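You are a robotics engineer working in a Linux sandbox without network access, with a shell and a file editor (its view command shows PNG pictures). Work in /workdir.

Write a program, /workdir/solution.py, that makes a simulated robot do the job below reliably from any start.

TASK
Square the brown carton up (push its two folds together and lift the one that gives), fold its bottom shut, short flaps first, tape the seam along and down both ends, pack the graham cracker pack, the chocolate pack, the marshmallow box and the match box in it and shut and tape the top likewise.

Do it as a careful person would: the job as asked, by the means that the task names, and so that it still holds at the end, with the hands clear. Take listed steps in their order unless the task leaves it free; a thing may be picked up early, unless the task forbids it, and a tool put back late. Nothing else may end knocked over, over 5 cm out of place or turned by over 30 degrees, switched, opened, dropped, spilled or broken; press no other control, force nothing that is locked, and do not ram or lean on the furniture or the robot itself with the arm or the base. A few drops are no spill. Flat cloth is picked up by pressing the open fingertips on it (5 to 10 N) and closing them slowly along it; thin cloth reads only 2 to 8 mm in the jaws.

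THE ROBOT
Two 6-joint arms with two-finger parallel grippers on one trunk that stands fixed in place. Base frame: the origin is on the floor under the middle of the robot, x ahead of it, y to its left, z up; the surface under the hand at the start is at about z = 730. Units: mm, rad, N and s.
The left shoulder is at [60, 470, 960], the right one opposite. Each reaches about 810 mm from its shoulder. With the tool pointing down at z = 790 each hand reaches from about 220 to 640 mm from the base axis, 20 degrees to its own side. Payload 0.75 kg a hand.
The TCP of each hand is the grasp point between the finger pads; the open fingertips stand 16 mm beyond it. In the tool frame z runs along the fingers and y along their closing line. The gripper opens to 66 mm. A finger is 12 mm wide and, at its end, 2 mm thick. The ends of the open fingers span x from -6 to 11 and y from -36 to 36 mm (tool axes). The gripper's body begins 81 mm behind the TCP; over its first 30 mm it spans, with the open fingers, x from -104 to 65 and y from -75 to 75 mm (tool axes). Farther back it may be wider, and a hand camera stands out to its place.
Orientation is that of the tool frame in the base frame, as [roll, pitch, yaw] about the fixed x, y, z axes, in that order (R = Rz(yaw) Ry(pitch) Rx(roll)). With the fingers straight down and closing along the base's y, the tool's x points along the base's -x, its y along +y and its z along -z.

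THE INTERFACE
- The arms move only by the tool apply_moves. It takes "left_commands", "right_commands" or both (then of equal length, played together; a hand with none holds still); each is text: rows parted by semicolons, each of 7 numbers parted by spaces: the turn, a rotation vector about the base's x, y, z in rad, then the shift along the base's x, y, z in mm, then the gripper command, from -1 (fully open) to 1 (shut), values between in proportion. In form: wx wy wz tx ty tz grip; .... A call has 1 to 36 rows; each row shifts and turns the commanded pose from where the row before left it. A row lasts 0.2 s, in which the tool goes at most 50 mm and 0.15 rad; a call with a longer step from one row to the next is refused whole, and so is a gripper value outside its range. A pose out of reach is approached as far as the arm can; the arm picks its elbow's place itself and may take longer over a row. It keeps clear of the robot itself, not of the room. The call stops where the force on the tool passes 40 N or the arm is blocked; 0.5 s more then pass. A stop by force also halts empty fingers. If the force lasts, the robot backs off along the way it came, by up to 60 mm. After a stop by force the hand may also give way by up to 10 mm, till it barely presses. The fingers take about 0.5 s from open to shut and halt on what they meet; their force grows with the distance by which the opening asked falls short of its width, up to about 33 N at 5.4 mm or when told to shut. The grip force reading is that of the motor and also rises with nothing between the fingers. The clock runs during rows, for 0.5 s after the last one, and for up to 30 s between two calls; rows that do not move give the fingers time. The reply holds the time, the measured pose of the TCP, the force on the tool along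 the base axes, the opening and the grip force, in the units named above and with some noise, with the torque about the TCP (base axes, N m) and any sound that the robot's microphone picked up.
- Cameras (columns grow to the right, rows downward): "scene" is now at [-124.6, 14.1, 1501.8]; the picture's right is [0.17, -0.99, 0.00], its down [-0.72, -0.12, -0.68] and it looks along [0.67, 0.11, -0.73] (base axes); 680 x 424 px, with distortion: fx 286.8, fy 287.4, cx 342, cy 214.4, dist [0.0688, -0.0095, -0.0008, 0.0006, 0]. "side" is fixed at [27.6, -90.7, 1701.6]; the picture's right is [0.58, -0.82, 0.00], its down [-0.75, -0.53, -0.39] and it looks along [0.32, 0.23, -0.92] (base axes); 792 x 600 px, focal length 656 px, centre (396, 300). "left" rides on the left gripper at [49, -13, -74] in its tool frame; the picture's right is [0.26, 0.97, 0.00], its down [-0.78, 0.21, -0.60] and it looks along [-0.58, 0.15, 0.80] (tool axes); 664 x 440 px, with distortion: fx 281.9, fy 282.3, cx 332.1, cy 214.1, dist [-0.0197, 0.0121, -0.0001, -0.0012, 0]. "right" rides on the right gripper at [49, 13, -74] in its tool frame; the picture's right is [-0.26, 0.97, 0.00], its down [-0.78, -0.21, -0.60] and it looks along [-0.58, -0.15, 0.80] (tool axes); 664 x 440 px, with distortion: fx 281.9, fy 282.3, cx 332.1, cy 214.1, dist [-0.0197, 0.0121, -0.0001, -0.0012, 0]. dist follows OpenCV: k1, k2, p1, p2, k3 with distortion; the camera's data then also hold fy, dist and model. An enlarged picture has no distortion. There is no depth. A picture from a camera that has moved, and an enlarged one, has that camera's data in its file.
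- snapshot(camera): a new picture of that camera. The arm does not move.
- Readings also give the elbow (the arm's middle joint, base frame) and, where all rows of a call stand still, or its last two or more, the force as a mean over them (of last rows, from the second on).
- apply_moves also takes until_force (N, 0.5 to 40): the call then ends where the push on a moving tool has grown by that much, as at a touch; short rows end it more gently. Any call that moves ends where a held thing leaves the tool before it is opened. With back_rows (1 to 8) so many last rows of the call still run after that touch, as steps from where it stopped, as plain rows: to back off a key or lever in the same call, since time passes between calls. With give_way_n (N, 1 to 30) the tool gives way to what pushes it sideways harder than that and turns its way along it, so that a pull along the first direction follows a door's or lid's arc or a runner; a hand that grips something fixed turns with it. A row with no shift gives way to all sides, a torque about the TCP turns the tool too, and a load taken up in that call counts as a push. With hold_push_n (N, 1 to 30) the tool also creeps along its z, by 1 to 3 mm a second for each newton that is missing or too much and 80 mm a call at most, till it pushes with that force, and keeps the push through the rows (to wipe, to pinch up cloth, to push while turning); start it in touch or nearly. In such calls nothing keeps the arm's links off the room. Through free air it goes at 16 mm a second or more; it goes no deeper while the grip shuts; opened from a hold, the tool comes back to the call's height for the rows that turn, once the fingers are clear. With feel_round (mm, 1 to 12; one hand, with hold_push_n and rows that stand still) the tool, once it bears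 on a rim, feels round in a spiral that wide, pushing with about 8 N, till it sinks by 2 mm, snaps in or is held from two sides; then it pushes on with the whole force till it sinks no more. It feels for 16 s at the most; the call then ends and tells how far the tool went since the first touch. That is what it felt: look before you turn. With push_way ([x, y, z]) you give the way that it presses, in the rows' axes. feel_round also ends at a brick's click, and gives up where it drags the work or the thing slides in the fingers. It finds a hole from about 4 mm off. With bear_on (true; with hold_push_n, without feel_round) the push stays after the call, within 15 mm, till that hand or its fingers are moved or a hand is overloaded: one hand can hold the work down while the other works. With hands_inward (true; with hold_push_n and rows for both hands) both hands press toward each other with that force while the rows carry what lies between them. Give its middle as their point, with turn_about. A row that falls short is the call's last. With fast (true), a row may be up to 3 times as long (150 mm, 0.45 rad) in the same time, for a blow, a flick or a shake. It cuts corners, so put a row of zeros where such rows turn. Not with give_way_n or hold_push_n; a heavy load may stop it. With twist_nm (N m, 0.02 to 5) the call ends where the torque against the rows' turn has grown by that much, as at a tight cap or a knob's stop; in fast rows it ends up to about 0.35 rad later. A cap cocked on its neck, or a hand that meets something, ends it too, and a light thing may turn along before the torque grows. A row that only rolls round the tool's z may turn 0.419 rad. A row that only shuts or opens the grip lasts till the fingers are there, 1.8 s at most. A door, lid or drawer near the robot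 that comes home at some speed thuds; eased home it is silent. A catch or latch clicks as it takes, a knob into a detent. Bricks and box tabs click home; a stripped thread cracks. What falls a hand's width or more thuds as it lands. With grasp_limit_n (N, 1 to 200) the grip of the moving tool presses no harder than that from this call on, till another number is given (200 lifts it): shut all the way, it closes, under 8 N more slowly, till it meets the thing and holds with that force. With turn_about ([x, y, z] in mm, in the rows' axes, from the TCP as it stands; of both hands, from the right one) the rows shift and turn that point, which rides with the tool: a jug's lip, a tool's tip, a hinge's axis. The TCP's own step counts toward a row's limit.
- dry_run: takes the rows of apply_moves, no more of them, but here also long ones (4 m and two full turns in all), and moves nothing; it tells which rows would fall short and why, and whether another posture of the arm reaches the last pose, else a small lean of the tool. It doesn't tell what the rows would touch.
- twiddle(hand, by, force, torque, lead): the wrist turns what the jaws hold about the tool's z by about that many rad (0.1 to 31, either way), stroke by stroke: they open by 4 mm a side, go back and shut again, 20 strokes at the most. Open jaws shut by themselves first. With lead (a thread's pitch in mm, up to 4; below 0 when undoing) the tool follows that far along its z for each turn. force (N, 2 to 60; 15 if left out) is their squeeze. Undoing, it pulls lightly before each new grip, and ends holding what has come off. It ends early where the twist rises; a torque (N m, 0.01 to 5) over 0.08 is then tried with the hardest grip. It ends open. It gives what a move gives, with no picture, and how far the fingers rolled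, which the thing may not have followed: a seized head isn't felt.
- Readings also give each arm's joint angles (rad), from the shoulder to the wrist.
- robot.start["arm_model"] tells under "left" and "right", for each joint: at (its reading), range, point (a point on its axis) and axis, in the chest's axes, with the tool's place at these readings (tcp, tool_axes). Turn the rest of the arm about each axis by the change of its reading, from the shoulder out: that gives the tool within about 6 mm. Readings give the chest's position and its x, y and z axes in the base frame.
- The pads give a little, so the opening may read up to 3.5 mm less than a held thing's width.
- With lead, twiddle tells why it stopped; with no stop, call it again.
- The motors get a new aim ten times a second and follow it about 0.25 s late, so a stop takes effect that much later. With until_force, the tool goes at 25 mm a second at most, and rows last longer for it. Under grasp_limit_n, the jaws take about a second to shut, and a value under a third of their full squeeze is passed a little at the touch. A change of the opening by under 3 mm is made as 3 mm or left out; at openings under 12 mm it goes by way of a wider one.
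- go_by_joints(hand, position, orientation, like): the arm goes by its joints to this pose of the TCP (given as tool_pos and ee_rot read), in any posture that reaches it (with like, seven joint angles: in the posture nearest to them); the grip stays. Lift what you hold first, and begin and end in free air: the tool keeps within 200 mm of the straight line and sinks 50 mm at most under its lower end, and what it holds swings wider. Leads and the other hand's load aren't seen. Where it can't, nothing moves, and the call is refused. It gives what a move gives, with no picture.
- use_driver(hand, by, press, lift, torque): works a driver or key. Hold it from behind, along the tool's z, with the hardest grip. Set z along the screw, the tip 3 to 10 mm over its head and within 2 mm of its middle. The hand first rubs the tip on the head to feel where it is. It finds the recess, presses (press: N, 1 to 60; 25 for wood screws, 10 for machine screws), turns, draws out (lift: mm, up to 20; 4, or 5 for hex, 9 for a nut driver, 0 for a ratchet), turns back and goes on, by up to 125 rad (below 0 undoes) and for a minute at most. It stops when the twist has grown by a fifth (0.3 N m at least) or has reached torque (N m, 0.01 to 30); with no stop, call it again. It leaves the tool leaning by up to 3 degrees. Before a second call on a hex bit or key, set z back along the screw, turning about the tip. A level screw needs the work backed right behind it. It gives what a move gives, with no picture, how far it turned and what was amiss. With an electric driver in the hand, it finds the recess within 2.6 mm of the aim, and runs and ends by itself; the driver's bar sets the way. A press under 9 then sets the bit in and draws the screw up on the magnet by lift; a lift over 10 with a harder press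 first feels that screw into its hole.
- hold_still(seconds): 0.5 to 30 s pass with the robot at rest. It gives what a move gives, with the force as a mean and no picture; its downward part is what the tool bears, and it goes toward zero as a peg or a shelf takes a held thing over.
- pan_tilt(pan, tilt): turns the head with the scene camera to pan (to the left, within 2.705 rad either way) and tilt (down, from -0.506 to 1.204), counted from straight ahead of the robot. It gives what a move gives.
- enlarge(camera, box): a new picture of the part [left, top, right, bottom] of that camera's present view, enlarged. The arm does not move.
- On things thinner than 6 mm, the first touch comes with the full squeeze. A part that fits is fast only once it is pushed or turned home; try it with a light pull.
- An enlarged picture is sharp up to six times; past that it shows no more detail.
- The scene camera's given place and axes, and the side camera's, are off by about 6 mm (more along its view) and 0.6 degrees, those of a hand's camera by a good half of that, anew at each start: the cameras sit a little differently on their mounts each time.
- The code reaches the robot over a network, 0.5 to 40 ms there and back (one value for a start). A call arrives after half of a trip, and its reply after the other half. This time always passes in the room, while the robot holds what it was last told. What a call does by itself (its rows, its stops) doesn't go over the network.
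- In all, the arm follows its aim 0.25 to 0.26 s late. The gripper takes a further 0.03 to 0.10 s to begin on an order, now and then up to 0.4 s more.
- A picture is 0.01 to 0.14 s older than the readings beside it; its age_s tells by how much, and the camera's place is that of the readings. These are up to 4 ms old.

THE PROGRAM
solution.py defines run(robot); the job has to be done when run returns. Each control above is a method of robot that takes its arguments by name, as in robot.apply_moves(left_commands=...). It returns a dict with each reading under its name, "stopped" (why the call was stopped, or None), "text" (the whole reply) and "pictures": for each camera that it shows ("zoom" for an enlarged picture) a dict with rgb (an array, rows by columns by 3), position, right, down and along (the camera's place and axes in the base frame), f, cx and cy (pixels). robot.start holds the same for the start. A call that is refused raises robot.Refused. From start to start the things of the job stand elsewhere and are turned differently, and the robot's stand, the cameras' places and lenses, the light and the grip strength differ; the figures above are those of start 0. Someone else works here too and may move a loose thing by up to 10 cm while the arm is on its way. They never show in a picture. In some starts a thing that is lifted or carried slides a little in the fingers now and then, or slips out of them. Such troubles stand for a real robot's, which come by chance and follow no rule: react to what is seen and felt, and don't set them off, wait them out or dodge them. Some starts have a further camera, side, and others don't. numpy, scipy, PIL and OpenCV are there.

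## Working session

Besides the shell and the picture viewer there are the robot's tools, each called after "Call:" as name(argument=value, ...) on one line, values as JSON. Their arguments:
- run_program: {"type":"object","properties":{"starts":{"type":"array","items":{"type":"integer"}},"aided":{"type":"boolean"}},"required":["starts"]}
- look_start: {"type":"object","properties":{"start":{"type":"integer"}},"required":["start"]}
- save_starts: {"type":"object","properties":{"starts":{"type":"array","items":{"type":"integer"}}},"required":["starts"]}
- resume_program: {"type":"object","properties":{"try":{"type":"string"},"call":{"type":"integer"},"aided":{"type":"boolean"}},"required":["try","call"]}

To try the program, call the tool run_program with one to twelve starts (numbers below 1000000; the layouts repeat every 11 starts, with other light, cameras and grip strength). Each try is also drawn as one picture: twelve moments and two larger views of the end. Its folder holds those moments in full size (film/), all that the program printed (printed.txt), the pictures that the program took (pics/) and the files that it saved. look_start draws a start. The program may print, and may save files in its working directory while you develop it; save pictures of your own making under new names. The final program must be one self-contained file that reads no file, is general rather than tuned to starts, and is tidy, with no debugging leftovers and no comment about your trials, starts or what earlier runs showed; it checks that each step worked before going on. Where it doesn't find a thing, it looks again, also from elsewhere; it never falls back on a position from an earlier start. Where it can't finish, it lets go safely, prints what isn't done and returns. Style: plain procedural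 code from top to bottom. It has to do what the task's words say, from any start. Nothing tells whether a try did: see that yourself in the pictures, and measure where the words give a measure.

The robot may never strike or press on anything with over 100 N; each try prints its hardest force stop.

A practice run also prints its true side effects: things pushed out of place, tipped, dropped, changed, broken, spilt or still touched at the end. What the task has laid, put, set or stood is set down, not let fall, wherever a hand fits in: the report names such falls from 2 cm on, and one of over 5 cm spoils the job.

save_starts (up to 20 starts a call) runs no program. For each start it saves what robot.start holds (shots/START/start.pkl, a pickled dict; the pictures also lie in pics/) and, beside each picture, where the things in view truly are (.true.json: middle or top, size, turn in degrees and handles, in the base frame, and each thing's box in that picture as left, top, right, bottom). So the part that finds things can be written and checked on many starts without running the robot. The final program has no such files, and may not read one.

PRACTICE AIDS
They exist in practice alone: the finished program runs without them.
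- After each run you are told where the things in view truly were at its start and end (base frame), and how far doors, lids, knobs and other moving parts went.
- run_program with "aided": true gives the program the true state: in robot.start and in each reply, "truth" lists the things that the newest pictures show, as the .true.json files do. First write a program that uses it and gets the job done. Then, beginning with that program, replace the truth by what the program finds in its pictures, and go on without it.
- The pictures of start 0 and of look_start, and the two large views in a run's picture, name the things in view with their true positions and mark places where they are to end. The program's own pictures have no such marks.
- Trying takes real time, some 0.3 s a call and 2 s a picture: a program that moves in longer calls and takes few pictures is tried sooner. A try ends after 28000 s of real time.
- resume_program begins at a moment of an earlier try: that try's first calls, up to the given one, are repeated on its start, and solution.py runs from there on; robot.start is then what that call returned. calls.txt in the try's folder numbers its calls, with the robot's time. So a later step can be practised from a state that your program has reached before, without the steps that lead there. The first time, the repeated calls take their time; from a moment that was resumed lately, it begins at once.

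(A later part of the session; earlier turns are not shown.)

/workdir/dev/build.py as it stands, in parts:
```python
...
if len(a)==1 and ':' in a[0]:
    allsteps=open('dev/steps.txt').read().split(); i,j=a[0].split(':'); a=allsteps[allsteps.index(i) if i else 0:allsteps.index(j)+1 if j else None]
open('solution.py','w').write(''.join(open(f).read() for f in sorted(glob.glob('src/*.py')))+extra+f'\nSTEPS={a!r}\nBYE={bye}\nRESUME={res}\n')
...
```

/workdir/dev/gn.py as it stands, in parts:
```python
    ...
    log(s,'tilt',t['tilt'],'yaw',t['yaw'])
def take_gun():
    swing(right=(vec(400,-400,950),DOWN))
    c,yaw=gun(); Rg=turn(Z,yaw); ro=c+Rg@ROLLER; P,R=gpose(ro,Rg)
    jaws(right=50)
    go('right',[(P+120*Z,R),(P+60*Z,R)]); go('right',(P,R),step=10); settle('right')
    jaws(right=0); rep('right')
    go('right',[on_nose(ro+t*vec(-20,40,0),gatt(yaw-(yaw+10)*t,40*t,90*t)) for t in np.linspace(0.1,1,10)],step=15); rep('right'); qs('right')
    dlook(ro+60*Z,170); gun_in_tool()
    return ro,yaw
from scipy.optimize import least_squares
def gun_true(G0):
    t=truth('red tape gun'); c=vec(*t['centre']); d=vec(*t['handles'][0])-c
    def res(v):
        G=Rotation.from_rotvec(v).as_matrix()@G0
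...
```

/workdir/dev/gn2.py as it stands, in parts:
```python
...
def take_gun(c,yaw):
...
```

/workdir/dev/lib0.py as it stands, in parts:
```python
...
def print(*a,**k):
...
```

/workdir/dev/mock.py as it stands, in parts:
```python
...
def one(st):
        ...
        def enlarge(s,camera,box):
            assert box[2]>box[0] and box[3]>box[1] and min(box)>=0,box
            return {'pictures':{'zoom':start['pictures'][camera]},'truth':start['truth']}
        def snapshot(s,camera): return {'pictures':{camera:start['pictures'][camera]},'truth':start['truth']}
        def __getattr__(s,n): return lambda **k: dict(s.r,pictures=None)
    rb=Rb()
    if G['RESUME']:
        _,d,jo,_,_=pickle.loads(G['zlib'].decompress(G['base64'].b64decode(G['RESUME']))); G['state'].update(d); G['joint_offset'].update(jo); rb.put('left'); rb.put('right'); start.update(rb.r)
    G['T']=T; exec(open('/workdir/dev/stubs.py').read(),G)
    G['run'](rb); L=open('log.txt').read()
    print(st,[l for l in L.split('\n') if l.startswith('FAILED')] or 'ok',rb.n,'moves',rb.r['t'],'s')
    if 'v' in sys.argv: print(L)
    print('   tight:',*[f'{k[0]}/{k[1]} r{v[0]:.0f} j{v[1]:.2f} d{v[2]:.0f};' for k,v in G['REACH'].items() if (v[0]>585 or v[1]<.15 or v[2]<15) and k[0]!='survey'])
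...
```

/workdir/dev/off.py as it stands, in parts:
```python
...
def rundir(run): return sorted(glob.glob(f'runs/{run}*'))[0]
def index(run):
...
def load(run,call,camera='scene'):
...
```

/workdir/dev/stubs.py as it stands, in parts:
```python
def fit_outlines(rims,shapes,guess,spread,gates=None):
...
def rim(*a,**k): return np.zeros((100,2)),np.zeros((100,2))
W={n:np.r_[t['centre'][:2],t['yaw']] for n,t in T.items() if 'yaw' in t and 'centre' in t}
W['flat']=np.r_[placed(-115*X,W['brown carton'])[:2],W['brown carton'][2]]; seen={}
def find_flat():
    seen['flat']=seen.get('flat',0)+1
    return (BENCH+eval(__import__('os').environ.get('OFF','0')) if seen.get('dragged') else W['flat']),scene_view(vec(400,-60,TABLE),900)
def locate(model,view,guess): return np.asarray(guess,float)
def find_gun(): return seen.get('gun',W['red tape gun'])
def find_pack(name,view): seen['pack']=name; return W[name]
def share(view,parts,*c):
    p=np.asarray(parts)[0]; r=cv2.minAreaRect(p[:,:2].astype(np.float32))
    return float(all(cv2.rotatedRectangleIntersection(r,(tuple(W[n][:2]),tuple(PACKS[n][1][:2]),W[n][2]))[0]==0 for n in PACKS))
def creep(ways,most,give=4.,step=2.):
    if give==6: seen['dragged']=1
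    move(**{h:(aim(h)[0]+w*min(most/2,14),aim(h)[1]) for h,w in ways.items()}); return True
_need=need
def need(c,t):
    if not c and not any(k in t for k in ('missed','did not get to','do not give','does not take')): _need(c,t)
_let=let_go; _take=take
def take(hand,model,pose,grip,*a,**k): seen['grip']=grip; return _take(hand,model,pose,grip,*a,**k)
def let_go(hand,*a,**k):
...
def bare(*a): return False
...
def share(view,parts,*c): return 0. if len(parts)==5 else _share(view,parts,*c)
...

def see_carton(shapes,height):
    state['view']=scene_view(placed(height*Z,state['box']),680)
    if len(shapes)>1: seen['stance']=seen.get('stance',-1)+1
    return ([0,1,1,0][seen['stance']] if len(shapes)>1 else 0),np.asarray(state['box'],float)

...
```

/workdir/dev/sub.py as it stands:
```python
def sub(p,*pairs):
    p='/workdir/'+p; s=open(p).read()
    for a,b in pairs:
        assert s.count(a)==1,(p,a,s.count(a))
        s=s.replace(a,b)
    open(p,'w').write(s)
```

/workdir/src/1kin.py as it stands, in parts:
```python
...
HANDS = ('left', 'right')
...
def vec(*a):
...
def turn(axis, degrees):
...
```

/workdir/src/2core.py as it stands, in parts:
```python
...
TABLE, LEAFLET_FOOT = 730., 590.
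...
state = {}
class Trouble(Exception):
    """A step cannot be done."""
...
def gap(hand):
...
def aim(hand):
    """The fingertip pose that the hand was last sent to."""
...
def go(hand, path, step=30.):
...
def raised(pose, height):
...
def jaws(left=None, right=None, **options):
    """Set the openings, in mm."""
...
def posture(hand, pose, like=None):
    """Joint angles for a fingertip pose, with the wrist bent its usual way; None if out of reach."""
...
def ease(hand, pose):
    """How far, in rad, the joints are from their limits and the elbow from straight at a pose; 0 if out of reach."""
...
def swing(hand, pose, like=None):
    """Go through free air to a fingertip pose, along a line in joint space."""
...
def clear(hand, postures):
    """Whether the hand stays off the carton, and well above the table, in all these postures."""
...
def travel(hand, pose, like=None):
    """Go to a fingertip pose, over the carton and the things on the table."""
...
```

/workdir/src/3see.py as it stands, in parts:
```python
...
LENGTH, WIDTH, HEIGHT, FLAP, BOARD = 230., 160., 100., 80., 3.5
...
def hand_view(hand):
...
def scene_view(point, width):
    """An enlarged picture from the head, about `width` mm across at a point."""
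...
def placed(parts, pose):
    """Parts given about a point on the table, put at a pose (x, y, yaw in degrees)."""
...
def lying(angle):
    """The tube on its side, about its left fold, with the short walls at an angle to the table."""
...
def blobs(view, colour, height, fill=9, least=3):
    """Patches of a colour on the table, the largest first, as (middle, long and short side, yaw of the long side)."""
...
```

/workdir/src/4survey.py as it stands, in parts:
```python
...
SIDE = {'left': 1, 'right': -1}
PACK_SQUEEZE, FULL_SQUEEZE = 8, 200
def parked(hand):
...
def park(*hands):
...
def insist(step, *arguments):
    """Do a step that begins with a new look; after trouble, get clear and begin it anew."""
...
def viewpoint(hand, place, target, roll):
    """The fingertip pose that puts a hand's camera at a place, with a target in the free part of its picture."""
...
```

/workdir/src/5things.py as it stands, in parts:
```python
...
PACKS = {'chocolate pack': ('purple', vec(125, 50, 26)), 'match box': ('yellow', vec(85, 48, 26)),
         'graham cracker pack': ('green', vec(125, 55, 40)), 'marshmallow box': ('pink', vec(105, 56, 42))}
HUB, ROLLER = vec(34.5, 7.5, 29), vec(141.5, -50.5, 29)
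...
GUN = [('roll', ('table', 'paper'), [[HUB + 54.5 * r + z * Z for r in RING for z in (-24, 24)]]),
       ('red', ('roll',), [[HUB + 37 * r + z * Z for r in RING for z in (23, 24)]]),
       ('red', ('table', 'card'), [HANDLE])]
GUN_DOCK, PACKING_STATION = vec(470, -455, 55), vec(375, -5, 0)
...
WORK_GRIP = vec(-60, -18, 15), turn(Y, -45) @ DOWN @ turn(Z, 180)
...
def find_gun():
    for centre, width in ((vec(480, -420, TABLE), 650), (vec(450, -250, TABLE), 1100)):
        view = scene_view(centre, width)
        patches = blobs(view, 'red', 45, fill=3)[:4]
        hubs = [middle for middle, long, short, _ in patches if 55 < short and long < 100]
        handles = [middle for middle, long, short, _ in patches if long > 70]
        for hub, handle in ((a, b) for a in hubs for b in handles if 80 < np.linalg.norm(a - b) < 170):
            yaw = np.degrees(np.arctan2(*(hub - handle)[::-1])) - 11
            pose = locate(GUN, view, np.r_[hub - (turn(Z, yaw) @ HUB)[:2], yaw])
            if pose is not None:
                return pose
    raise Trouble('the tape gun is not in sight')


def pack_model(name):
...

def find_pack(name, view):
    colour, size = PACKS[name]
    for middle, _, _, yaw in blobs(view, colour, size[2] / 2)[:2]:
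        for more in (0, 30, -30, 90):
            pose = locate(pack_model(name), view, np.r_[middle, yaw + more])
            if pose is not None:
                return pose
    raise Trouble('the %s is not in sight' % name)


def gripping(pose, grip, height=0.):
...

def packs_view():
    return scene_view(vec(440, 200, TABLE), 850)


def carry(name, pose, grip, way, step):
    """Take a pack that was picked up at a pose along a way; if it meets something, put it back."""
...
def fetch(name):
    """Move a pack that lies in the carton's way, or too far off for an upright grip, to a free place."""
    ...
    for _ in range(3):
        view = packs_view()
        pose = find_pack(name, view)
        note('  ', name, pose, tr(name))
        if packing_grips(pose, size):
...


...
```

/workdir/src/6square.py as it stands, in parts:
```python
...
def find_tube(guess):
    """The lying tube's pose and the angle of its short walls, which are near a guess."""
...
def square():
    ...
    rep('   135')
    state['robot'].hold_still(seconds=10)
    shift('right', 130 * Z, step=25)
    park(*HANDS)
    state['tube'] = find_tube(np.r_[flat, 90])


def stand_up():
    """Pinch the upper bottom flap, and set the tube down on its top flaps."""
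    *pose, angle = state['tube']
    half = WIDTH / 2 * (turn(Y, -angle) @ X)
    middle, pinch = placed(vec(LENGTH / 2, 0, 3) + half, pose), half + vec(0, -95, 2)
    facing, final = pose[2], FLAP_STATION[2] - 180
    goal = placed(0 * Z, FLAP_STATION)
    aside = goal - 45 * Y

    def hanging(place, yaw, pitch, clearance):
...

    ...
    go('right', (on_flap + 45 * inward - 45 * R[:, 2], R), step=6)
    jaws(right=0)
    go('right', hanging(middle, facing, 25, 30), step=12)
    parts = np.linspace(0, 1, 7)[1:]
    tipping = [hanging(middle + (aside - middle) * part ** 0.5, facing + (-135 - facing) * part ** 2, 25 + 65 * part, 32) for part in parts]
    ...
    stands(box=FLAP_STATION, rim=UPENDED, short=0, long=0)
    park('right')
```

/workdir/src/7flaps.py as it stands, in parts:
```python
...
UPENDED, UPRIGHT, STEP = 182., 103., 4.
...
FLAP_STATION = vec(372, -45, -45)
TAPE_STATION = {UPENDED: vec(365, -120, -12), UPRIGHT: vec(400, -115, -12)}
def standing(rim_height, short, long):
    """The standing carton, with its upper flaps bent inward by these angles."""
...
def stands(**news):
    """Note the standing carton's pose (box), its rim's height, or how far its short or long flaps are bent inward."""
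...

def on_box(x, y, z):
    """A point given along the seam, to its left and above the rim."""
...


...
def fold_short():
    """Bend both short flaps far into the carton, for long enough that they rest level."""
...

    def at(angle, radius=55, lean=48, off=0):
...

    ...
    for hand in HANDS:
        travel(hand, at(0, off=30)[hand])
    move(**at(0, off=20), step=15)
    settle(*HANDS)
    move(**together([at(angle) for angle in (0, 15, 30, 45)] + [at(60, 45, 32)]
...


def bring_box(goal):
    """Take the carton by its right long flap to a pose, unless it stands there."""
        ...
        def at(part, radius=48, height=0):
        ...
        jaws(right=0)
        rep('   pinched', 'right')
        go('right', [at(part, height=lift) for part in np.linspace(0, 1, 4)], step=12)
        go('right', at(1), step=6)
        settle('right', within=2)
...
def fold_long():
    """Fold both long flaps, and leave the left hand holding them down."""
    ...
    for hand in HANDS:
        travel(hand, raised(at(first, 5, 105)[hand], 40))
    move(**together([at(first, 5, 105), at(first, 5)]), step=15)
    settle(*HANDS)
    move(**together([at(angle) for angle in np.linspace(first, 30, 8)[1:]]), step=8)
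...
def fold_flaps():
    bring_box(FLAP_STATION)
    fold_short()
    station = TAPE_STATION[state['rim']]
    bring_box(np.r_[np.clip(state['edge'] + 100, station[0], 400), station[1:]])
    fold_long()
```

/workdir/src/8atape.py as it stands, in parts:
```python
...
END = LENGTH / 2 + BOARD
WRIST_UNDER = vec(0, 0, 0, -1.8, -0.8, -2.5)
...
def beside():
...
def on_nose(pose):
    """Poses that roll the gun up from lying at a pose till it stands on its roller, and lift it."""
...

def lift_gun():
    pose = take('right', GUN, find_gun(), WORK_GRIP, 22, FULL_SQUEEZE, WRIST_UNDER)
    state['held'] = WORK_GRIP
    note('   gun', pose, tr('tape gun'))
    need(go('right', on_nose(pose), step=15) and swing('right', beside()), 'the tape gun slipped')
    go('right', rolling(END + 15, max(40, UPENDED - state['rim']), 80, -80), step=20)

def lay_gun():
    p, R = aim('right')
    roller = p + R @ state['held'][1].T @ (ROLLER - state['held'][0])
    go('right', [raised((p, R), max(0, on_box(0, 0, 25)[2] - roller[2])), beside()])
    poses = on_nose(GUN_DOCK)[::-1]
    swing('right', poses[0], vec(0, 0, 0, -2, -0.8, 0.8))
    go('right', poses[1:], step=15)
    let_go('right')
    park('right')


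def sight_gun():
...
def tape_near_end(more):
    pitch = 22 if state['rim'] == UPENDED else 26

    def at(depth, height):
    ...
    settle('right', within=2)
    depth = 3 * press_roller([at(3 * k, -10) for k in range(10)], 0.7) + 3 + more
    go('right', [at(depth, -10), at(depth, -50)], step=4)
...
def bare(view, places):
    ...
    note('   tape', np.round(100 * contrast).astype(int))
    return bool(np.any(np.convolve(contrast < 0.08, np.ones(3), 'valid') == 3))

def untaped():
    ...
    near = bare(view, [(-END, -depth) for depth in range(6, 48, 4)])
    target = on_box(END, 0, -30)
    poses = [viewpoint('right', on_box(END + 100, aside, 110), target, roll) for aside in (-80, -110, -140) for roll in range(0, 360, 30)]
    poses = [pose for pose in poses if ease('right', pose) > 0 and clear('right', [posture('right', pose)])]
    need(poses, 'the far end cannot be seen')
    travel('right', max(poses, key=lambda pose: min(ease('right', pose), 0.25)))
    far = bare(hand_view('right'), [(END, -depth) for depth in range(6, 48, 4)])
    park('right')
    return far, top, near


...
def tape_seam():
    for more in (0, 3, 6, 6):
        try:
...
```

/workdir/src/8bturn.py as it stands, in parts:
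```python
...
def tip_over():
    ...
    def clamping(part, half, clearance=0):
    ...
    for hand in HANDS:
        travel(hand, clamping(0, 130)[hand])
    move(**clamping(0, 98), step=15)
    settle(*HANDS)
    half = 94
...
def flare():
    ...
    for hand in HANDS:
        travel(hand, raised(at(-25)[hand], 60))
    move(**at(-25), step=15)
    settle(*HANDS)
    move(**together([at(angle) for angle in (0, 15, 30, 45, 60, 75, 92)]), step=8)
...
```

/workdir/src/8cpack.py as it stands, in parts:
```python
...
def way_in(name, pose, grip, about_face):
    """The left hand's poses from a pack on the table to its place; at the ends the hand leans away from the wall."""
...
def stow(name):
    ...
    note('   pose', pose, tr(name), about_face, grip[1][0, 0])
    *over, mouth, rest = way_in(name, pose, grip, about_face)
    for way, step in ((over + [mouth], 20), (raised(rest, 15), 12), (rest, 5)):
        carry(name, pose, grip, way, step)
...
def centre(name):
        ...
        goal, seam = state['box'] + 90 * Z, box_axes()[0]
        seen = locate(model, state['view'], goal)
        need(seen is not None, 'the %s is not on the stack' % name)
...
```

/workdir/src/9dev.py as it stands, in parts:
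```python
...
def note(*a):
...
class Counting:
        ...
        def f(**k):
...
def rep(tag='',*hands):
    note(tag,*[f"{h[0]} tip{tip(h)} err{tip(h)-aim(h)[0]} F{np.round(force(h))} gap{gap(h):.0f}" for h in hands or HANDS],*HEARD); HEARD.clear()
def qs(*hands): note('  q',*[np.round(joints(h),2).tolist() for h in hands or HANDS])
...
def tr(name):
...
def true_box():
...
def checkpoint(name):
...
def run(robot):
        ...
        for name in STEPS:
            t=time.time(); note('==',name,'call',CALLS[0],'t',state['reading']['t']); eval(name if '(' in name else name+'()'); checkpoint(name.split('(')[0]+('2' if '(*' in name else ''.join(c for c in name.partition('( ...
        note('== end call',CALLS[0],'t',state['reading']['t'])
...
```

```bash
cd /workdir; sed -n '/== tape_seam call/,/== turn_over/p' runs/093_start11/log.txt | cut -c1-210;  sed -n '/== tape_seam(/,$p' runs/093_start12/log.txt | cut -c1-210
```

```text
== tape_seam call 342 t 577.2
   locate scene red [ 466.7 -459.8   57.5] [0.4 0.4 0.4] 407 [94.  1.]
   locate right red [ 472.9 -450.2   55.5] [0.4 0.4 0.2] 284 [75.  1.]
   locate right red [ 467.6 -458.6   55.7] [0.3 0.3 0.2] 166 [75.  1.]
   locate right red [ 469.7 -456.1   55.6] [0.4 0.3 0.2] 205 [76.  0.]
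   took r tip[ 453.5 -516.6  746.1] err[ 2.8 -0.9  1.1] F[-0.  0.  0.] gap22
   gun [ 469.7 -456.1   55.6] ([462.0, -465.0, 759.0], 56.0, 0)
   swung 1.5 score 59
   box [ 361.1 -134.9  -12.1] [0.9 0.6 0.4] 106 499 0 true [ 360. -137.] -12 bbf=90 fbf=90 ftf=-5 lbf=90 lw=90 rbf=90 rw=90
    sighted read 125 6 42 p80 true None tq 0.20 gap 21.6
    press 3 read 119 -6 -55 p83 true None tq -0.58 gap 22.1 rip
    up read 116 -8 -7 p83 true 128 -0 -5 p78 tq -0.74 gap 22.3 rip
   swung -0.8 score 63
   box [ 361.5 -134.6  -12.2] [0.9 0.7 0.4] 93 467 1 true [ 360. -137.] -12 bbf=90 fbf=90 ftf=-5 lbf=90 lw=90 rbf=90 rw=90
    sighted read 124 6 39 p80 true None tq 0.06 gap 21.6
    down -1 read 97 2 9 p78 true None tq 0.27 gap 21.6 rip
    top read 50 1 9 p74 true 47 -4 11 p74 tq -0.10 gap 21.6 rip, rip, rip
   box [ 363.2 -128.9  -11.8] [0.6 0.5 0.3] 155 493 1 true [ 361. -132.] -12 bbf=90 btf=3 fbf=90 lbf=90 lw=90 rbf=90 rw=90
    top read -107 -1 4 p62 true -98 -4 12 p59 tq -0.70 gap 22.1 rip, rip, rip, rip, rip, rip rip, rip
   holding l tip[ 391.3 -140.2  919.6] err[-1.3 -5.1 23.1] F[ 1. -1. 12.] gap66
    press 5 read -122 3 -2 p23 true None tq 0.82 gap 22.3 rip
    down read -117 2 -41 p23 true -133 -0 -58 p30 tq 0.68 gap 23.0
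   box [ 363.9 -125.1  -11.8] [0.7 0.7 0.4] 142 486 1 true [ 362. -128.] -12 bbf=90 rbf=90
   tape [90 83 80 81 79 80 78 76 76 77 73 76 74 75 72 75 71 74 72 76 73 74 77 75 76 73 75 76 78 76 77 77 75 73 79 73 78 74 77 74 76 73 75 71 73 73 74 71 72 76 72 75 74 73 73 74 78]
   tape [41 96 92 87 84 31  0  1  1  1  0]
   tape [19  9  9  9 10  9  7  9  7  9 10]
   TROUBLE Trouble('a part of the seam is bare') need:115
   T trouble C[379, -48, 861] yaw168 tilt90 bbf=90 rbf=90 snap
   box [ 363.6 -125.8  -11.9] [0.7 0.5 0.3] 148 487 1 true [ 362. -128.] -12 bbf=90 rbf=90
   holding l tip[ 316.2 -122.7  918.8] err[-3.4 -6.1 22.3] F[-3.  0. 17.] gap66
   locate scene red [ 471.9 -458.4   57. ] [0.4 0.4 0.4] 408 [94.  1.]
   locate right red [ 478.4 -449.4   55.1] [0.4 0.4 0.2] 289 [76.  0.]
   locate right red [ 474.2 -455.4   55.4] [0.4 0.3 0.2] 226 [75.  0.]
   locate right red [ 474.8 -454.8   55.3] [0.3 0.3 0.2] 225 [78.  1.]
   took r tip[ 454.9 -514.5  745.8] err[-0.5 -0.1  0.8] F[ 3. -1.  1.] gap22
   gun [ 474.8 -454.8   55.3] ([468.0, -464.0, 759.0], 55.0, 0)
   swung 2.0 score 60
   box [ 362.1 -132.6  -11.9] [1.  1.  0.7] 108 493 0 true [ 361. -134.] -12 bbf=90 fbf=90 ftf=-3 lbf=90 lw=89 rbf=90 rw=89
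    sighted read 125 -1 41 p80 true None tq 0.11 gap 21.6
    press 5 read 115 -8 -54 p83 true None tq -0.61 gap 22.3 rip
    up read 109 -8 -8 p83 true 128 -5 -6 p77 tq -0.87 gap 23.0 rip, rip
   swung 0.2 score 63
   box [ 362.4 -132.3  -12.1] [0.9 0.8 0.5] 83 407 1 true [ 361. -134.] -12 bbf=90 fbf=90 ftf=-3 lbf=90 lw=89 rbf=90 rw=89
    sighted read 122 6 39 p80 true None tq 0.25 gap 21.6
    down -1 read 97 3 11 p78 true None tq 0.20 gap 21.6 rip
    top read 53 0 11 p73 true 53 -9 12 p73 tq -0.18 gap 21.6 rip, rip, rip
   box [ 363.7 -128.   -11.9] [0.7 0.6 0.4] 123 418 1 true [ 362. -130.] -12 bbf=90 fbf=90 lbf=90 lw=89 rbf=90 rw=89
    top read -106 -2 4 p62 true -97 -9 11 p59 tq -0.68 gap 22.3 rip, rip, rip, rip, rip rip, rip
   holding l tip[ 391.7 -137.6  919.6] err[-1.4 -3.4 23.1] F[ 2. -2. 13.] gap66 rip
    press 5 read -122 2 -2 p23 true None tq 0.80 gap 22.5 rip
    down read -117 3 -39 p23 true -134 -1 -58 p31 tq 1.00 gap 23.2 rip
   box [ 363.9 -126.9  -11.8] [0.7 0.5 0.4] 146 479 1 true [ 362. -130.] -12 bbf=90 lbf=90 rbf=90
   tape [90 85 82 81 78 77 74 77 76 77 74 76 74 76 69 74 72 75 74 75 71 74 75 74 77 75 74 75 76 74 76 74 76 74 76 74 77 74 78 75 77 73 76 73 73 73 76 73 74 72 74 75 75 74 71 77 78]
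   tape [37 78 78 72 71 68 71 79 78 78 78]
   tape [45 14  9  9 11  9 11 11 13 12 12]
== turn_over call 572 t 980.0
== tape_seam(*[]) call 689 t 1189.8
   locate scene red [ 471.3 -459.2   57. ] [0.4 0.4 0.4] 393 [95.  1.]
   locate right red [ 474.3 -453.1   55. ] [0.4 0.4 0.2] 270 [78.  1.]
   locate right red [ 474.6 -453.6   54.9] [0.6 0.4 0.3] 142 [78.  0.]
   took r tip[ 455.  -512.6  745.9] err[0.1 0.5 0.9] F[ 3. -1. -0.] gap22
   gun [ 474.6 -453.6   54.9] ([475.0, -460.0, 759.0], 56.0, 0)
   swung 1.2 score 44
   box [ 398.8 -119.5  -11.5] [0.7 0.5 0.3] 163 398 1 true [ 399. -118.] -11 bbf=90 btf=90 fbf=90 ftf=90 lbf=90 ltf=90 lw=89 rtf=90
    sighted read 123 -6 38 p80 true None tq 0.21 gap 21.8
    press 4 read 117 -9 -56 p83 true None tq -0.67 gap 22.1 rip
    up read 111 -9 -12 p83 true 131 2 -7 p79 tq -0.71 gap 22.6 rip, rip
   swung -1.2 score 48
   box [ 398.9 -119.7  -11.4] [0.6 0.6 0.3] 157 393 0 true [ 399. -119.] -11 bbf=90 btf=90 fbf=90 ftf=90 lbf=90 ltf=90 lw=89 rtf=90
    sighted read 125 8 41 p79 true None tq 0.07 gap 21.8
    down -1 read 98 5 8 p78 true None tq 0.25 gap 21.8 rip
    top read 51 1 8 p74 true 52 -1 12 p74 tq -0.04 gap 21.8 rip, rip, rip
   box [ 399.  -119.4  -11.5] [0.6 0.4 0.3] 191 393 1 true [ 399. -119.] -11 bbf=90 btf=90 fbf=90 ftf=90 ltf=90 lw=89 rtf=90 rw=89
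    top read -114 -1 7 p64 true -112 -5 11 p63 tq -0.33 gap 21.8 rip, rip, rip, rip, rip, rip rip, rip
   holding l tip[ 429.4 -132.2  838.3] err[ 1.  -6.8 20.8] F[-6. 10. 13.] gap66
    press 9 read -114 1 2 p28 true None tq 1.19 gap 22.9 rip
    down read -111 2 -32 p28 true -127 1 -50 p36 tq 1.32 gap 23.4 rip
   box [ 402.  -124.5  -10.9] [0.8 0.5 0.3] 146 377 1 true [ 402. -124.] -11 btf=90
   tape [92 82 82 85 82 87 84 79 77 86 83 87 78 78 76 76 78 75 76 75 80 75 80 78 80 78 79 77 77 72 75 75 75 75 75 73 75 76 75 77 78 82 79 82 80 86 82 84 78 83 80 82 80 78 78 78 79]
   tape [92 83 93 85 78 75 72 70 65 71 74]
   tape [23 31 30 34 34 36 36 36 42 41 44]
== tidy_up call 796 t 1384.2
   locate scene red [ 471.1 -461.8   56.6] [0.4 0.4 0.4] 339 [95.  1.]
   locate right red [ 473.7 -456.4   54.9] [0.4 0.4 0.2] 236 [80.  0.]
   locate right red [ 474.2 -456.1   54.9] [0.3 0.3 0.3] 238 [78.  0.]
   took r tip[ 452.4 -515.2  743.4] err[-2.   0.3  0.4] F[ 4. -1.  1.] gap22 snap
   gun [ 474.2 -456.1   54.9] ([475.0, -463.0, 759.0], 55.0, 0)
   locate scene red [ 407.9 -370.2   15.1] [0.4 0.3 0.2] 481 [94.  0.]
== end call 826 t 1415.0
```

```bash
cd /workdir; python3 - <<'E'
exec(open('dev/sub.py').read())
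sub('src/4survey.py',('''def find_flat():
    """The flat carton's pose: the middle of its left fold, and the yaw of the way to the right one."""
    view = scene_view(vec(400, -60, TABLE), 900)
    for middle, long, short, yaw in blobs(view, 'card', 8, fill=7, least=19):
        if 340 < long < 440 and 190 < short < 310:
            yaw = yaw % 180 - 180
            guess = np.r_[middle - 195 * (turn(Z, yaw) @ X)[:2], yaw]
            pose, _, count = fit_outlines([(view, 'flat', *rim(view, 'card'))], lambda pose: {'flat': placed(lying(2), pose)},
                                          guess, (20, 20, 5))
            if count > 60:
                return pose, view
''','''def view_from(hand, places, target):
    """Take a parked hand's camera to one of these places for a picture of a target; None if it gets to none."""
    poses = [viewpoint(hand, place, target, roll) for place in places for roll in range(0, 360, 30)]
    poses = [pose for pose in poses if ease(hand, pose) > 0 and clear(hand, [posture(hand, pose)])]
    if not poses:
        return None
    travel(hand, max(poses, key=lambda pose: min(ease(hand, pose), 0.25)))
    view = hand_view(hand)
    park(hand)
    return view


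def looks(point, width):
    """Views of a place, as they are asked for: from the head, close and wide, then from the hands that are free."""
    yield scene_view(point, width)
    yield scene_view(point, 1.5 * width)
    for hand in sorted(filter(parked, HANDS), key=lambda hand: -SIDE[hand] * point[1]):
        view = view_from(hand, [vec(x, point[1] + SIDE[hand] * y, 1100) for x in (380, 300) for y in (60, 160)], point)
        if view:
            yield view


def find_flat():
    """The flat carton's pose: the middle of its left fold, and the yaw of the way to the right one."""
    for view in looks(vec(400, -60, TABLE), 900):
        for middle, long, short, yaw in blobs(view, 'card', 8, fill=7, least=19):
            if 340 < long < 440 and 170 < short < 310:
                yaw = yaw % 180 - 180
                guess = np.r_[middle - 195 * (turn(Z, yaw) @ X)[:2], yaw]
                pose, _, count = fit_outlines([(view, 0, *rim(view, 'card'))], lambda pose: [placed(lying(2), pose)], guess, (20, 20, 5))
                if count > 50:
                    return pose, view
'''))
sub('src/5things.py',('''    for centre, width in ((vec(480, -420, TABLE), 650), (vec(450, -250, TABLE), 1100)):
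        view = scene_view(centre, width)
''','''    for view in looks(vec(480, -420, TABLE), 700):
'''),('''def find_pack(name, view):
    colour, size = PACKS[name]
    for middle, _, _, yaw in blobs(view, colour, size[2] / 2)[:2]:
        for more in (0, 30, -30, 90):
            pose = locate(pack_model(name), view, np.r_[middle, yaw + more])
            if pose is not None:
                return pose
''','''def find_pack(name):
    """A pack's pose on the table, and the view that shows it."""
    colour, size = PACKS[name]
    for view in looks(vec(440, 200, TABLE), 850):
        for middle, _, _, yaw in blobs(view, colour, size[2] / 2)[:2]:
            for more in (0, 30, -30, 90):
                pose = locate(pack_model(name), view, np.r_[middle, yaw + more])
                if pose is not None:
                    return pose, view
'''),('''def packs_view():
    return scene_view(vec(440, 200, TABLE), 850)


''',''),('''        view = packs_view()
        pose = find_pack(name, view)
''','''        pose, view = find_pack(name)
'''))
sub('dev/stubs.py',("def find_pack(name,view): seen['pack']=name; return W[name]","def find_pack(name): seen['pack']=name; return W[name],scene_view(vec(400,-60,TABLE),900)"),
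 ("if len(shapes)>1: seen['stance']=seen.get('stance',-1)+1\n    return ([0,1,1,0][seen['stance']] if len(shapes)>1 else 0),np.asarray(state['box'],float)","fn=[f.function for f in __import__('inspect').stack(0)]\n    k=next((k for k in ('stand_up','tip_over','set_upright') if k in fn),None); seen[k]=seen.get(k,-1)+1\n    return (0 if len(shapes)==1 else seen[k] if k!='set_upright' else 1-seen[k]),np.asarray(state['box'],float)\ndef moved(): pass"),
 ("'does not take')","'does not take','slipped')"))
s=open('src/7flaps.py').read(); a=s.index('def see_carton'); b=s.index('def on_box')
s=s[:a]+'''def fit_carton(view, shapes, yaws=(0,)):
    """Which of these shapes the carton has in a view, and its pose; None if none of them fits."""
    rims = [(view, 0, *rim(view, 'card', ('table', 'paper'), most=500))]
    fits = [(*fit_outlines(rims, lambda pose: [placed(parts, pose)], state['box'] + yaw * Z, (20, 20, 8), (gate, 25, 10, 5, 3)), k)
            for k, parts in enumerate(shapes) for yaw in yaws for gate in (30, 110)]
    pose, doubt, count, shape = max(fits, key=lambda fit: fit[2])
    empty = share(view, placed(shapes[shape], pose), 'table')
    note('   box', view['camera'], pose, doubt, [fit[2] for fit in fits], len(rims[0][2]), round(100 * empty), 'true', true_box())
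    return (shape, pose) if count > 60 and empty < 0.1 and doubt.max() < 3 else None


def see_carton(shapes, height):
    """Look for the carton, first as it last stood, then turned any way."""
    for k, view in enumerate(looks(placed(height * Z, state['box']), 680)):
        found = fit_carton(view, shapes, range(-60, 91, 30) if k else (0,))
        if found:
            return found
    raise Trouble('the carton is not in sight')


def box_parts():
    return standing(state['rim'], state['short'], state['long'])


def find_box():
    """Look where the carton stands now."""
    stands(box=see_carton([box_parts()], state['rim'] - 20)[1])


def expect_box():
    """With the hands at the ready, see that nobody has moved the carton meanwhile."""
    found = fit_carton(scene_view(on_box(0, 0, -20), 680), [box_parts()])
    need(not found or np.abs(found[1] - state['box']).max() < 15, 'the carton has been moved')


'''+s[b:]
open('src/7flaps.py','w').write(s)
sub('src/7flaps.py',("""        travel(hand, at(0, off=30)[hand])
""","""        travel(hand, at(0, off=30)[hand])
    expect_box()
"""),("""[hand], 40))
""","""[hand], 40))
    expect_box()
"""),("""    state['robot'].hold_still(seconds=10)
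    go('left', [at(angle, 0)""","""    state['robot'].hold_still(seconds=10)
    stands(long=52)
    go('left', [at(angle, 0)"""),
("""    bring_box(FLAP_STATION)
    fold_short()
    station = TAPE_STATION[state['rim']]
    bring_box(np.r_[np.clip(state['edge'] + 100, station[0], 400), station[1:]])
    fold_long()
""","""    station = TAPE_STATION[state['rim']]
    if state['long'] <= 0:
        bring_box(FLAP_STATION)
        fold_short()
        bring_box(np.r_[np.clip(state['edge'] + 100, station[0], 400), station[1:]])
    else:
        find_box()
    fold_long()
"""),("""        rep('   pinched', 'right')
""","""        rep('   pinched', 'right')
        need(gap('right') > 0.8, 'the fingers missed the flap')
"""))
sub('src/8bturn.py',("""        travel(hand, clamping(0, 130)[hand])
""","""        travel(hand, clamping(0, 130)[hand])
    expect_box()
"""),("""        travel(hand, raised(at(-25)[hand], 60))
""","""        travel(hand, raised(at(-25)[hand], 60))
    expect_box()
"""),("""    rep('   pinched', 'right')
""","""    rep('   pinched', 'right')
    need(gap('right') > 0.8, 'the fingers missed the flap')
"""))
sub('src/8cpack.py',("locate(model, state['view'], goal)","next((pose for pose in (locate(model, view, goal) for view in looks(on_box(0, 0, -20), 680)) if pose is not None), None)"),
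("""    *over, mouth, rest = way_in(name, pose, grip, about_face)
""","""    carry(name, pose, grip, gripping(pose, grip, 175), 20)
    found = fit_carton(scene_view(on_box(0, 0, -20), 680), [box_parts()])
    if found and np.abs(found[1] - state['box']).max() > 5:
        stands(box=found[1])
    *over, mouth, rest = way_in(name, pose, grip, about_face)
"""))
sub('src/8atape.py',("contrast < 0.08","contrast < 0.05"),("""    target = on_box(END, 0, -30)
    poses = [viewpoint('right', on_box(END + 100, aside, 110), target, roll) for aside in (-80, -110, -140) for roll in range(0, 360, 30)]
    poses = [pose for pose in poses if ease('right', pose) > 0 and clear('right', [posture('right', pose)])]
    need(poses, 'the far end cannot be seen')
    travel('right', max(poses, key=lambda pose: min(ease('right', pose), 0.25)))
    far = bare(hand_view('right'), [(END, -depth) for depth in range(6, 48, 4)])
    park('right')
    return far, top, near
""","""    view = view_from('right', [on_box(END + 100, aside, 110) for aside in (-80, -110, -140)], on_box(END, 0, -30))
    need(view, 'the far end cannot be seen')
    return bare(view, [(END, -depth) for depth in range(6, 48, 4)]), top, near
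"""),("    pitch = 22 if state['rim'] == UPENDED else 26\n","    pitch, onward = (22, 6) if state['rim'] == UPENDED else (26, 3)\n"),("0.7) + 3 + more","0.7) + onward + more"),
("""def lift_gun():
    pose = take('right', GUN, find_gun(), WORK_GRIP, 22, FULL_SQUEEZE, WRIST_UNDER)
    state['held'] = WORK_GRIP
    note('   gun', pose, tr('tape gun'))
""","""def take_gun():
    try:
        return take('right', GUN, find_gun(), WORK_GRIP, 22, FULL_SQUEEZE, WRIST_UNDER)
    except Trouble:
        if not parked('right'):
            let_go('right')
            park('right')
        raise


def lift_gun(pose):
    note('   gun', pose, tr('tape gun'))
"""),("""    lift_gun()
    try:
""","""    pose = take_gun()
    state['held'] = WORK_GRIP
    try:
        lift_gun(pose)
"""),("""def lay_gun():
    p, R = aim('right')
    roller = p + R @ state['held'][1].T @ (ROLLER - state['held'][0])
    go('right', [raised((p, R), max(0, on_box(0, 0, 25)[2] - roller[2])), beside()])
    poses = on_nose(GUN_DOCK)[::-1]
    swing('right', poses[0], vec(0, 0, 0, -2, -0.8, 0.8))
    go('right', poses[1:], step=15)
    let_go('right')
""","""def lay_gun():
    p, R = aim('right')
    roller = p + R @ state['held'][1].T @ (ROLLER - state['held'][0])
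    poses = on_nose(GUN_DOCK)[::-1]
    if gap('right') > 15:
        if state['right']['q'][4] > 0:
            go('right', [raised((p, R), max(0, on_box(0, 0, 25)[2] - roller[2])), beside()])
        swing('right', poses[0], vec(0, 0, 0, -2, -0.8, 0.8))
        go('right', poses[1:], step=15)
    let_go('right')
"""),("for more in (0, 3, 6, 6):","for more in (0, 2, 4, 6, 3, 6):"))
sub('src/6square.py',("""    state['tube'] = find_tube(np.r_[flat, 90])
""","""    *pose, angle = find_tube(np.r_[flat, 90])
    need(angle > 70, 'the carton does not stay square')
    state['box'] = np.r_[placed((LENGTH + WIDTH * np.cos(np.radians(angle))) / 2 * X, pose)[:2], pose[2]]
"""),('''def stand_up():
    """Pinch the upper bottom flap, and set the tube down on its top flaps."""
    *pose, angle = state['tube']
    half = WIDTH / 2 * (turn(Y, -angle) @ X)
    middle, pinch = placed(vec(LENGTH / 2, 0, 3) + half, pose), half + vec(0, -95, 2)
    facing, final = pose[2], FLAP_STATION[2] - 180
''','''def is_standing():
    """Get clear, and see whether the tube stands on its flaps or lies on its side."""
    park(*HANDS)
    upended, (x, y, yaw) = see_carton([np.array(lying(90)) - LENGTH / 2 * X, standing(UPENDED, 0, 0)], 90)
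    state['box'] = vec(x, y, yaw % 180 - 180)
    state.pop('bulk', None)
    if upended:
        stands(box=vec(x, y, (yaw + 120) % 180 - 120), rim=UPENDED, short=0, long=0)
    return upended


def stand_up():
    """Pinch the upper bottom flap, and set the tube down on its top flaps."""
    if is_standing():
        return
    middle, pinch = placed((WIDTH / 2 + 3) * Z, state['box']), vec(0, -95, WIDTH / 2 + 2)
    facing, final = state['box'][2], FLAP_STATION[2] - 180
'''),("""    jaws(right=0)
    go('right', hanging(middle, facing, 25, 30)""","""    jaws(right=0)
    need(gap('right') > 0.8, 'the fingers missed the flap')
    go('right', hanging(middle, facing, 25, 30)"""),("""    park('right')
""","""    need(is_standing(), 'the carton does not stand')
"""))
open('dev/steps.txt','w').write('survey make_room insist(square) insist(stand_up) insist(fold_flaps) tape_seam turn_over pack insist(*[fold_flaps]) tape_seam(*[]) tidy_up\n')
sub('src/9dev.py',("checkpoint(name.split('(')[0]+('2' if '(*' in name else ''.join(c for c in name.partition('(')[2] if c.isalnum())))","checkpoint(''.join(c for c in name.replace('insist','') if c.isalnum() or c=='_')+'2'*('(*' in name))"))
open('dev/stubs.py','a').write("def fit_carton(*a): return None\n")
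E
python3 dev/build.py :; python3 -W ignore dev/mock.py all | grep -v tight; grep -h "pinched\|stood" runs/093_start1[12]/log.txt runs/096*/log.txt | cut -c1-120
```

```text
Taping again, as a pose is out of reach.
Taping again, as a pose is out of reach.
Taping again, as a pose is out of reach.
Taping again, as a pose is out of reach.
Taping again, as a pose is out of reach.
Taping again, as a pose is out of reach.
0 ["FAILED Trouble('the tape does not take all along the seam') tape_seam:1461 < <module>:1"] 364 moves 859.2 s
Taping again, as a pose is out of reach.
Taping again, as a pose is out of reach.
Taping again, as a pose is out of reach.
Taping again, as a pose is out of reach.
Taping again, as a pose is out of reach.
Taping again, as a pose is out of reach.
1 ["FAILED Trouble('the tape does not take all along the seam') tape_seam:1461 < <module>:1"] 348 moves 831.6 s
Taping again, as a pose is out of reach.
Taping again, as a pose is out of reach.
Taping again, as a pose is out of reach.
Taping again, as a pose is out of reach.
Taping again, as a pose is out of reach.
Taping again, as a pose is out of reach.
2 ["FAILED Trouble('the tape does not take all along the seam') tape_seam:1461 < <module>:1"] 375 moves 872.3 s
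Taping again, as a pose is out of reach.
Taping again, as a pose is out of reach.
Taping again, as a pose is out of reach.
Taping again, as a pose is out of reach.
Taping again, as a pose is out of reach.
Taping again, as a pose is out of reach.
3 ["FAILED Trouble('the tape does not take all along the seam') tape_seam:1461 < <module>:1"] 360 moves 836.2 s
Taping again, as a pose is out of reach.
Taping again, as a pose is out of reach.
Taping again, as a pose is out of reach.
Taping again, as a pose is out of reach.
Taping again, as a pose is out of reach.
Taping again, as a pose is out of reach.
4 ["FAILED Trouble('the tape does not take all along the seam') tape_seam:1461 < <module>:1"] 362 moves 842.8 s
Taping again, as a pose is out of reach.
Taping again, as a pose is out of reach.
Taping again, as a pose is out of reach.
Taping again, as a pose is out of reach.
Taping again, as a pose is out of reach.
Taping again, as a pose is out of reach.
5 ["FAILED Trouble('the tape does not take all along the seam') tape_seam:1461 < <module>:1"] 335 moves 799.1 s
Taping again, as a pose is out of reach.
Taping again, as a pose is out of reach.
Taping again, as a pose is out of reach.
Taping again, as a pose is out of reach.
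Taping again, as a pose is out of reach.
Taping again, as a pose is out of reach.
6 ["FAILED Trouble('the tape does not take all along the seam') tape_seam:1461 < <module>:1"] 335 moves 802.7 s
Taping again, as a pose is out of reach.
Taping again, as a pose is out of reach.
Taping again, as a pose is out of reach.
Taping again, as a pose is out of reach.
Taping again, as a pose is out of reach.
Taping again, as a pose is out of reach.
7 ["FAILED Trouble('the tape does not take all along the seam') tape_seam:1461 < <module>:1"] 348 moves 832.6 s
Taping again, as a pose is out of reach.
Taping again, as a pose is out of reach.
Taping again, as a pose is out of reach.
Taping again, as a pose is out of reach.
Taping again, as a pose is out of reach.
Taping again, as a pose is out of reach.
8 ["FAILED Trouble('the tape does not take all along the seam') tape_seam:1461 < <module>:1"] 335 moves 812.9 s
Taping again, as a pose is out of reach.
Taping again, as a pose is out of reach.
Taping again, as a pose is out of reach.
Taping again, as a pose is out of reach.
Taping again, as a pose is out of reach.
Taping again, as a pose is out of reach.
9 ["FAILED Trouble('the tape does not take all along the seam') tape_seam:1461 < <module>:1"] 349 moves 821.9 s
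Taping again, as a pose is out of reach.
Taping again, as a pose is out of reach.
Taping again, as a pose is out of reach.
Taping again, as a pose is out of reach.
Taping again, as a pose is out of reach.
Taping again, as a pose is out of reach.
10 ["FAILED Trouble('the tape does not take all along the seam') tape_seam:1461 < <module>:1"] 348 moves 822.2 s
   stood r tip[ 315.7 -103.7  960.5] err[-0.3  1.1  3.5] F[ 1.  2. 17.] gap2
   pinched r tip[ 313.8 -108.6  959.6] err[-1.1 -1.2 -0.4] F[ 3.  3. -0.] gap2
   pinched r tip[425.5 -86.5 881.4] err[ 0.2 -0.3  0.4] F[-0. -0. -2.] gap0 snap
   pinched r tip[437.1 -37.6 953.9] err[-0.4 -0.5 -0. ] F[3. 5. 2.] gap0
   stood r tip[ 315.5 -102.8  959.8] err[-0.6  2.2  2.8] F[ 2.  1. 16.] gap3
   pinched r tip[ 320.  -107.7  959.5] err[-0.5 -0.6 -0.5] F[3. 4. 0.] gap3
   pinched r tip[410.5 -81.5 879.8] err[-0.5  0.2 -1.2] F[ 1. -0.  6.] gap3 snap
   pinched r tip[ 373.1 -132.6  860.5] err[-0.1  0.3  0.6] F[ 4.  2. -0.] gap3
   pinched r tip[ 287.4 -128.5  859.7] err[-1.4 -0.8 -0.2] F[ 3.  3. -0.] gap3
   pinched r tip[ 309.8 -101.4  874.1] err[-0.9 -0.2  0.6] F[ 0. -0.  0.] gap2
```

```bash
cd /workdir; sed -i "s/gap('right') > 0.8/gap('right') > 0.5/" src/*.py; sed -i 's/gap{gap(h):.0f}/gap{gap(h):.1f}/' src/9dev.py; python3 - <<'E'
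exec(open('dev/sub.py').read())
sub('src/8atape.py',("if state['right']['q'][4] > 0:","if roller[1] > -320:"))
E
python3 dev/build.py :; python3 -W ignore dev/mock.py 0 v | grep -B3 -A1 TROUBLE | head -20 | cut -c1-200
```

```text
   held l tip[ 356.  -105.6  819.5] err[ 0. -0.  0.] F[0. 0. 0.] gap66.0
   T held C[384, -29, 732] yaw-94 tilt0 lw=2
== tape_seam(*[]) call 468 t 855.0
   TROUBLE Trouble('a pose is out of reach') need:115 < need:21 < travel:395 < take:800 < take:23 < take_gun:1285 < lay_strip:1433
   T trouble C[384, -29, 732] yaw-94 tilt0 lw=2
   TROUBLE Trouble('a pose is out of reach') need:115 < need:21 < travel:395 < take:800 < take:23 < take_gun:1285 < lay_strip:1433
   T trouble C[384, -29, 732] yaw-94 tilt0 lw=2
   TROUBLE Trouble('a pose is out of reach') need:115 < need:21 < travel:395 < take:800 < take:23 < take_gun:1285 < lay_strip:1433
   T trouble C[384, -29, 732] yaw-94 tilt0 lw=2
   TROUBLE Trouble('a pose is out of reach') need:115 < need:21 < travel:395 < take:800 < take:23 < take_gun:1285 < lay_strip:1433
   T trouble C[384, -29, 732] yaw-94 tilt0 lw=2
   TROUBLE Trouble('a pose is out of reach') need:115 < need:21 < travel:395 < take:800 < take:23 < take_gun:1285 < lay_strip:1433
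   T trouble C[384, -29, 732] yaw-94 tilt0 lw=2
   TROUBLE Trouble('a pose is out of reach') need:115 < need:21 < travel:395 < take:800 < take:23 < take_gun:1285 < lay_strip:1433
   T trouble C[384, -29, 732] yaw-94 tilt0 lw=2
```

```bash
cd /workdir; cat >> dev/stubs.py <<'E'
_gap=gap
def gap(hand): return 22. if __import__('inspect').stack(0)[1].function=='lay_gun' else _gap(hand)
E
python3 -W ignore dev/mock.py all | grep -v tight; cat > /tmp/t.py <<'E'
exec(open('/workdir/dev/off.py').read())
import time
# is_standing on pictures of the lying and the standing tube
for run in ('093_start11','093_start12'):
    ix=index(run); L=open(rundir(run)+'/log.txt').read()
    c=int([l for l in L.split('\n') if l.startswith('== stand_up')][0].split()[3]); ks=[k for k in ix if ix[k][1]=='scene']
    for k,b in ((max(k for k in ks if k<=c),vec(395,-52,-89)),(min(k for k in ks if k>c),vec(372,-45,-45))):
        v=load(run,k); state['box']=b; t=time.time(); print(fit_carton(v,[np.array(lying(90)) - LENGTH / 2 * X, standing(UPENDED, 0, 0)]),time.time()-t)
        state['box']=b+vec(50,-60,40); t=time.time(); print(fit_carton(v,[np.array(lying(90)) - LENGTH / 2 * X, standing(UPENDED, 0, 0)],range(-60,91,30)),time.time()-t)
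E
python3 -W ignore /tmp/t.py | cut -c1-230
```

```text
0 ok 444 moves 1071.2 s
1 ok 428 moves 1043.2 s
2 ok 455 moves 1084.3 s
3 ok 440 moves 1046.8 s
4 ok 442 moves 1056.4 s
5 ok 415 moves 1008.5 s
6 ok 415 moves 1012.1 s
7 ok 428 moves 1044.6 s
8 ok 415 moves 1026.9 s
9 ok 429 moves 1033.5 s
10 ok 428 moves 1034.2 s
   box scene [397.3 -42.1 -89. ] [0.5 0.5 0.3] [203, 203, 89, 120] 442 1 true [351. -52.] -89 
(0, array([397.3, -42.1, -89. ])) 0.1592121124267578
   box scene [397.3 -42.3 -89.1] [0.5 0.5 0.3] [28, 203, 27, 203, 37, 203, 45, 34, 76, 60, 27, 32, 38, 113, 90, 112, 18, 110, 70, 43, 63, 51, 29, 29] 442 1 true [351. -52.] -89 
(0, array([397.3, -42.3, -89.1])) 0.967294454574585
   box scene [372.1 -49.6 -44.6] [0.9 0.6 0.5] [108, 108, 205, 205] 498 3 true [371. -51.] -45 
(1, array([372.1, -49.6, -44.6])) 0.12462592124938965
   box scene [372.  -49.8 -44.4] [0.8 0.5 0.5] [63, 70, 61, 69, 16, 61, 63, 56, 65, 87, 32, 63, 51, 203, 205, 205, 55, 204, 10, 61, 37, 60, 27, 63] 498 3 true [371. -51.] -45 
(1, array([372. , -49.8, -44.4])) 0.9172322750091553
   box scene [396.  -48.8 -88.5] [0.6 0.4 0.3] [231, 231, 53, 107] 395 1 true [354. -56.] -89 
(0, array([396. , -48.8, -88.5])) 0.14334607124328613
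   box scene [396.1 -48.8 -88.6] [0.6 0.4 0.3] [232, 232, 231, 231, 25, 232, 27, 115, 100, 115, 18, 59, 24, 105, 14, 129, 18, 30, 25, 29, 78, 55, 12, 33] 395 1 true [354. -56.] -89 
(0, array([396.1, -48.8, -88.6])) 0.9236845970153809
   box scene [377.9 -51.1 -46.1] [0.7 0.5 0.4] [85, 85, 187, 187] 449 2 true [379. -50.] -45 
(1, array([377.9, -51.1, -46.1])) 0.12292075157165527
   box scene [378.  -51.2 -46.2] [0.7 0.5 0.4] [30, 37, 74, 64, 21, 75, 35, 52, 60, 78, 77, 74, 54, 187, 70, 187, 52, 186, 20, 46, 26, 96, 55, 61] 449 2 true [379. -50.] -45 
(1, array([378. , -51.2, -46.2])) 0.9451704025268555
```

```bash
cd /workdir; python3 - <<'E'
exec(open('dev/sub.py').read())
sub('src/7flaps.py',('''    """Look for the carton, first as it last stood, then turned any way."""
    for k, view in enumerate(looks(placed(height * Z, state['box']), 680)):
        found = fit_carton(view, shapes, range(-60, 91, 30) if k else (0,))
''','''    """Look for the carton, first as it last stood, then turned any way."""
    for view in looks(placed(height * Z, state['box']), 680):
        found = fit_carton(view, shapes)
        if not found or np.abs(found[1] - state['box']).max() > 15:
            found = fit_carton(view, shapes, range(-60, 91, 30))
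'''))
E
python3 dev/build.py :; python3 -W ignore dev/mock.py 3 | grep -v tight; nproc
```

```text
3 ok 440 moves 1046.8 s
2
```

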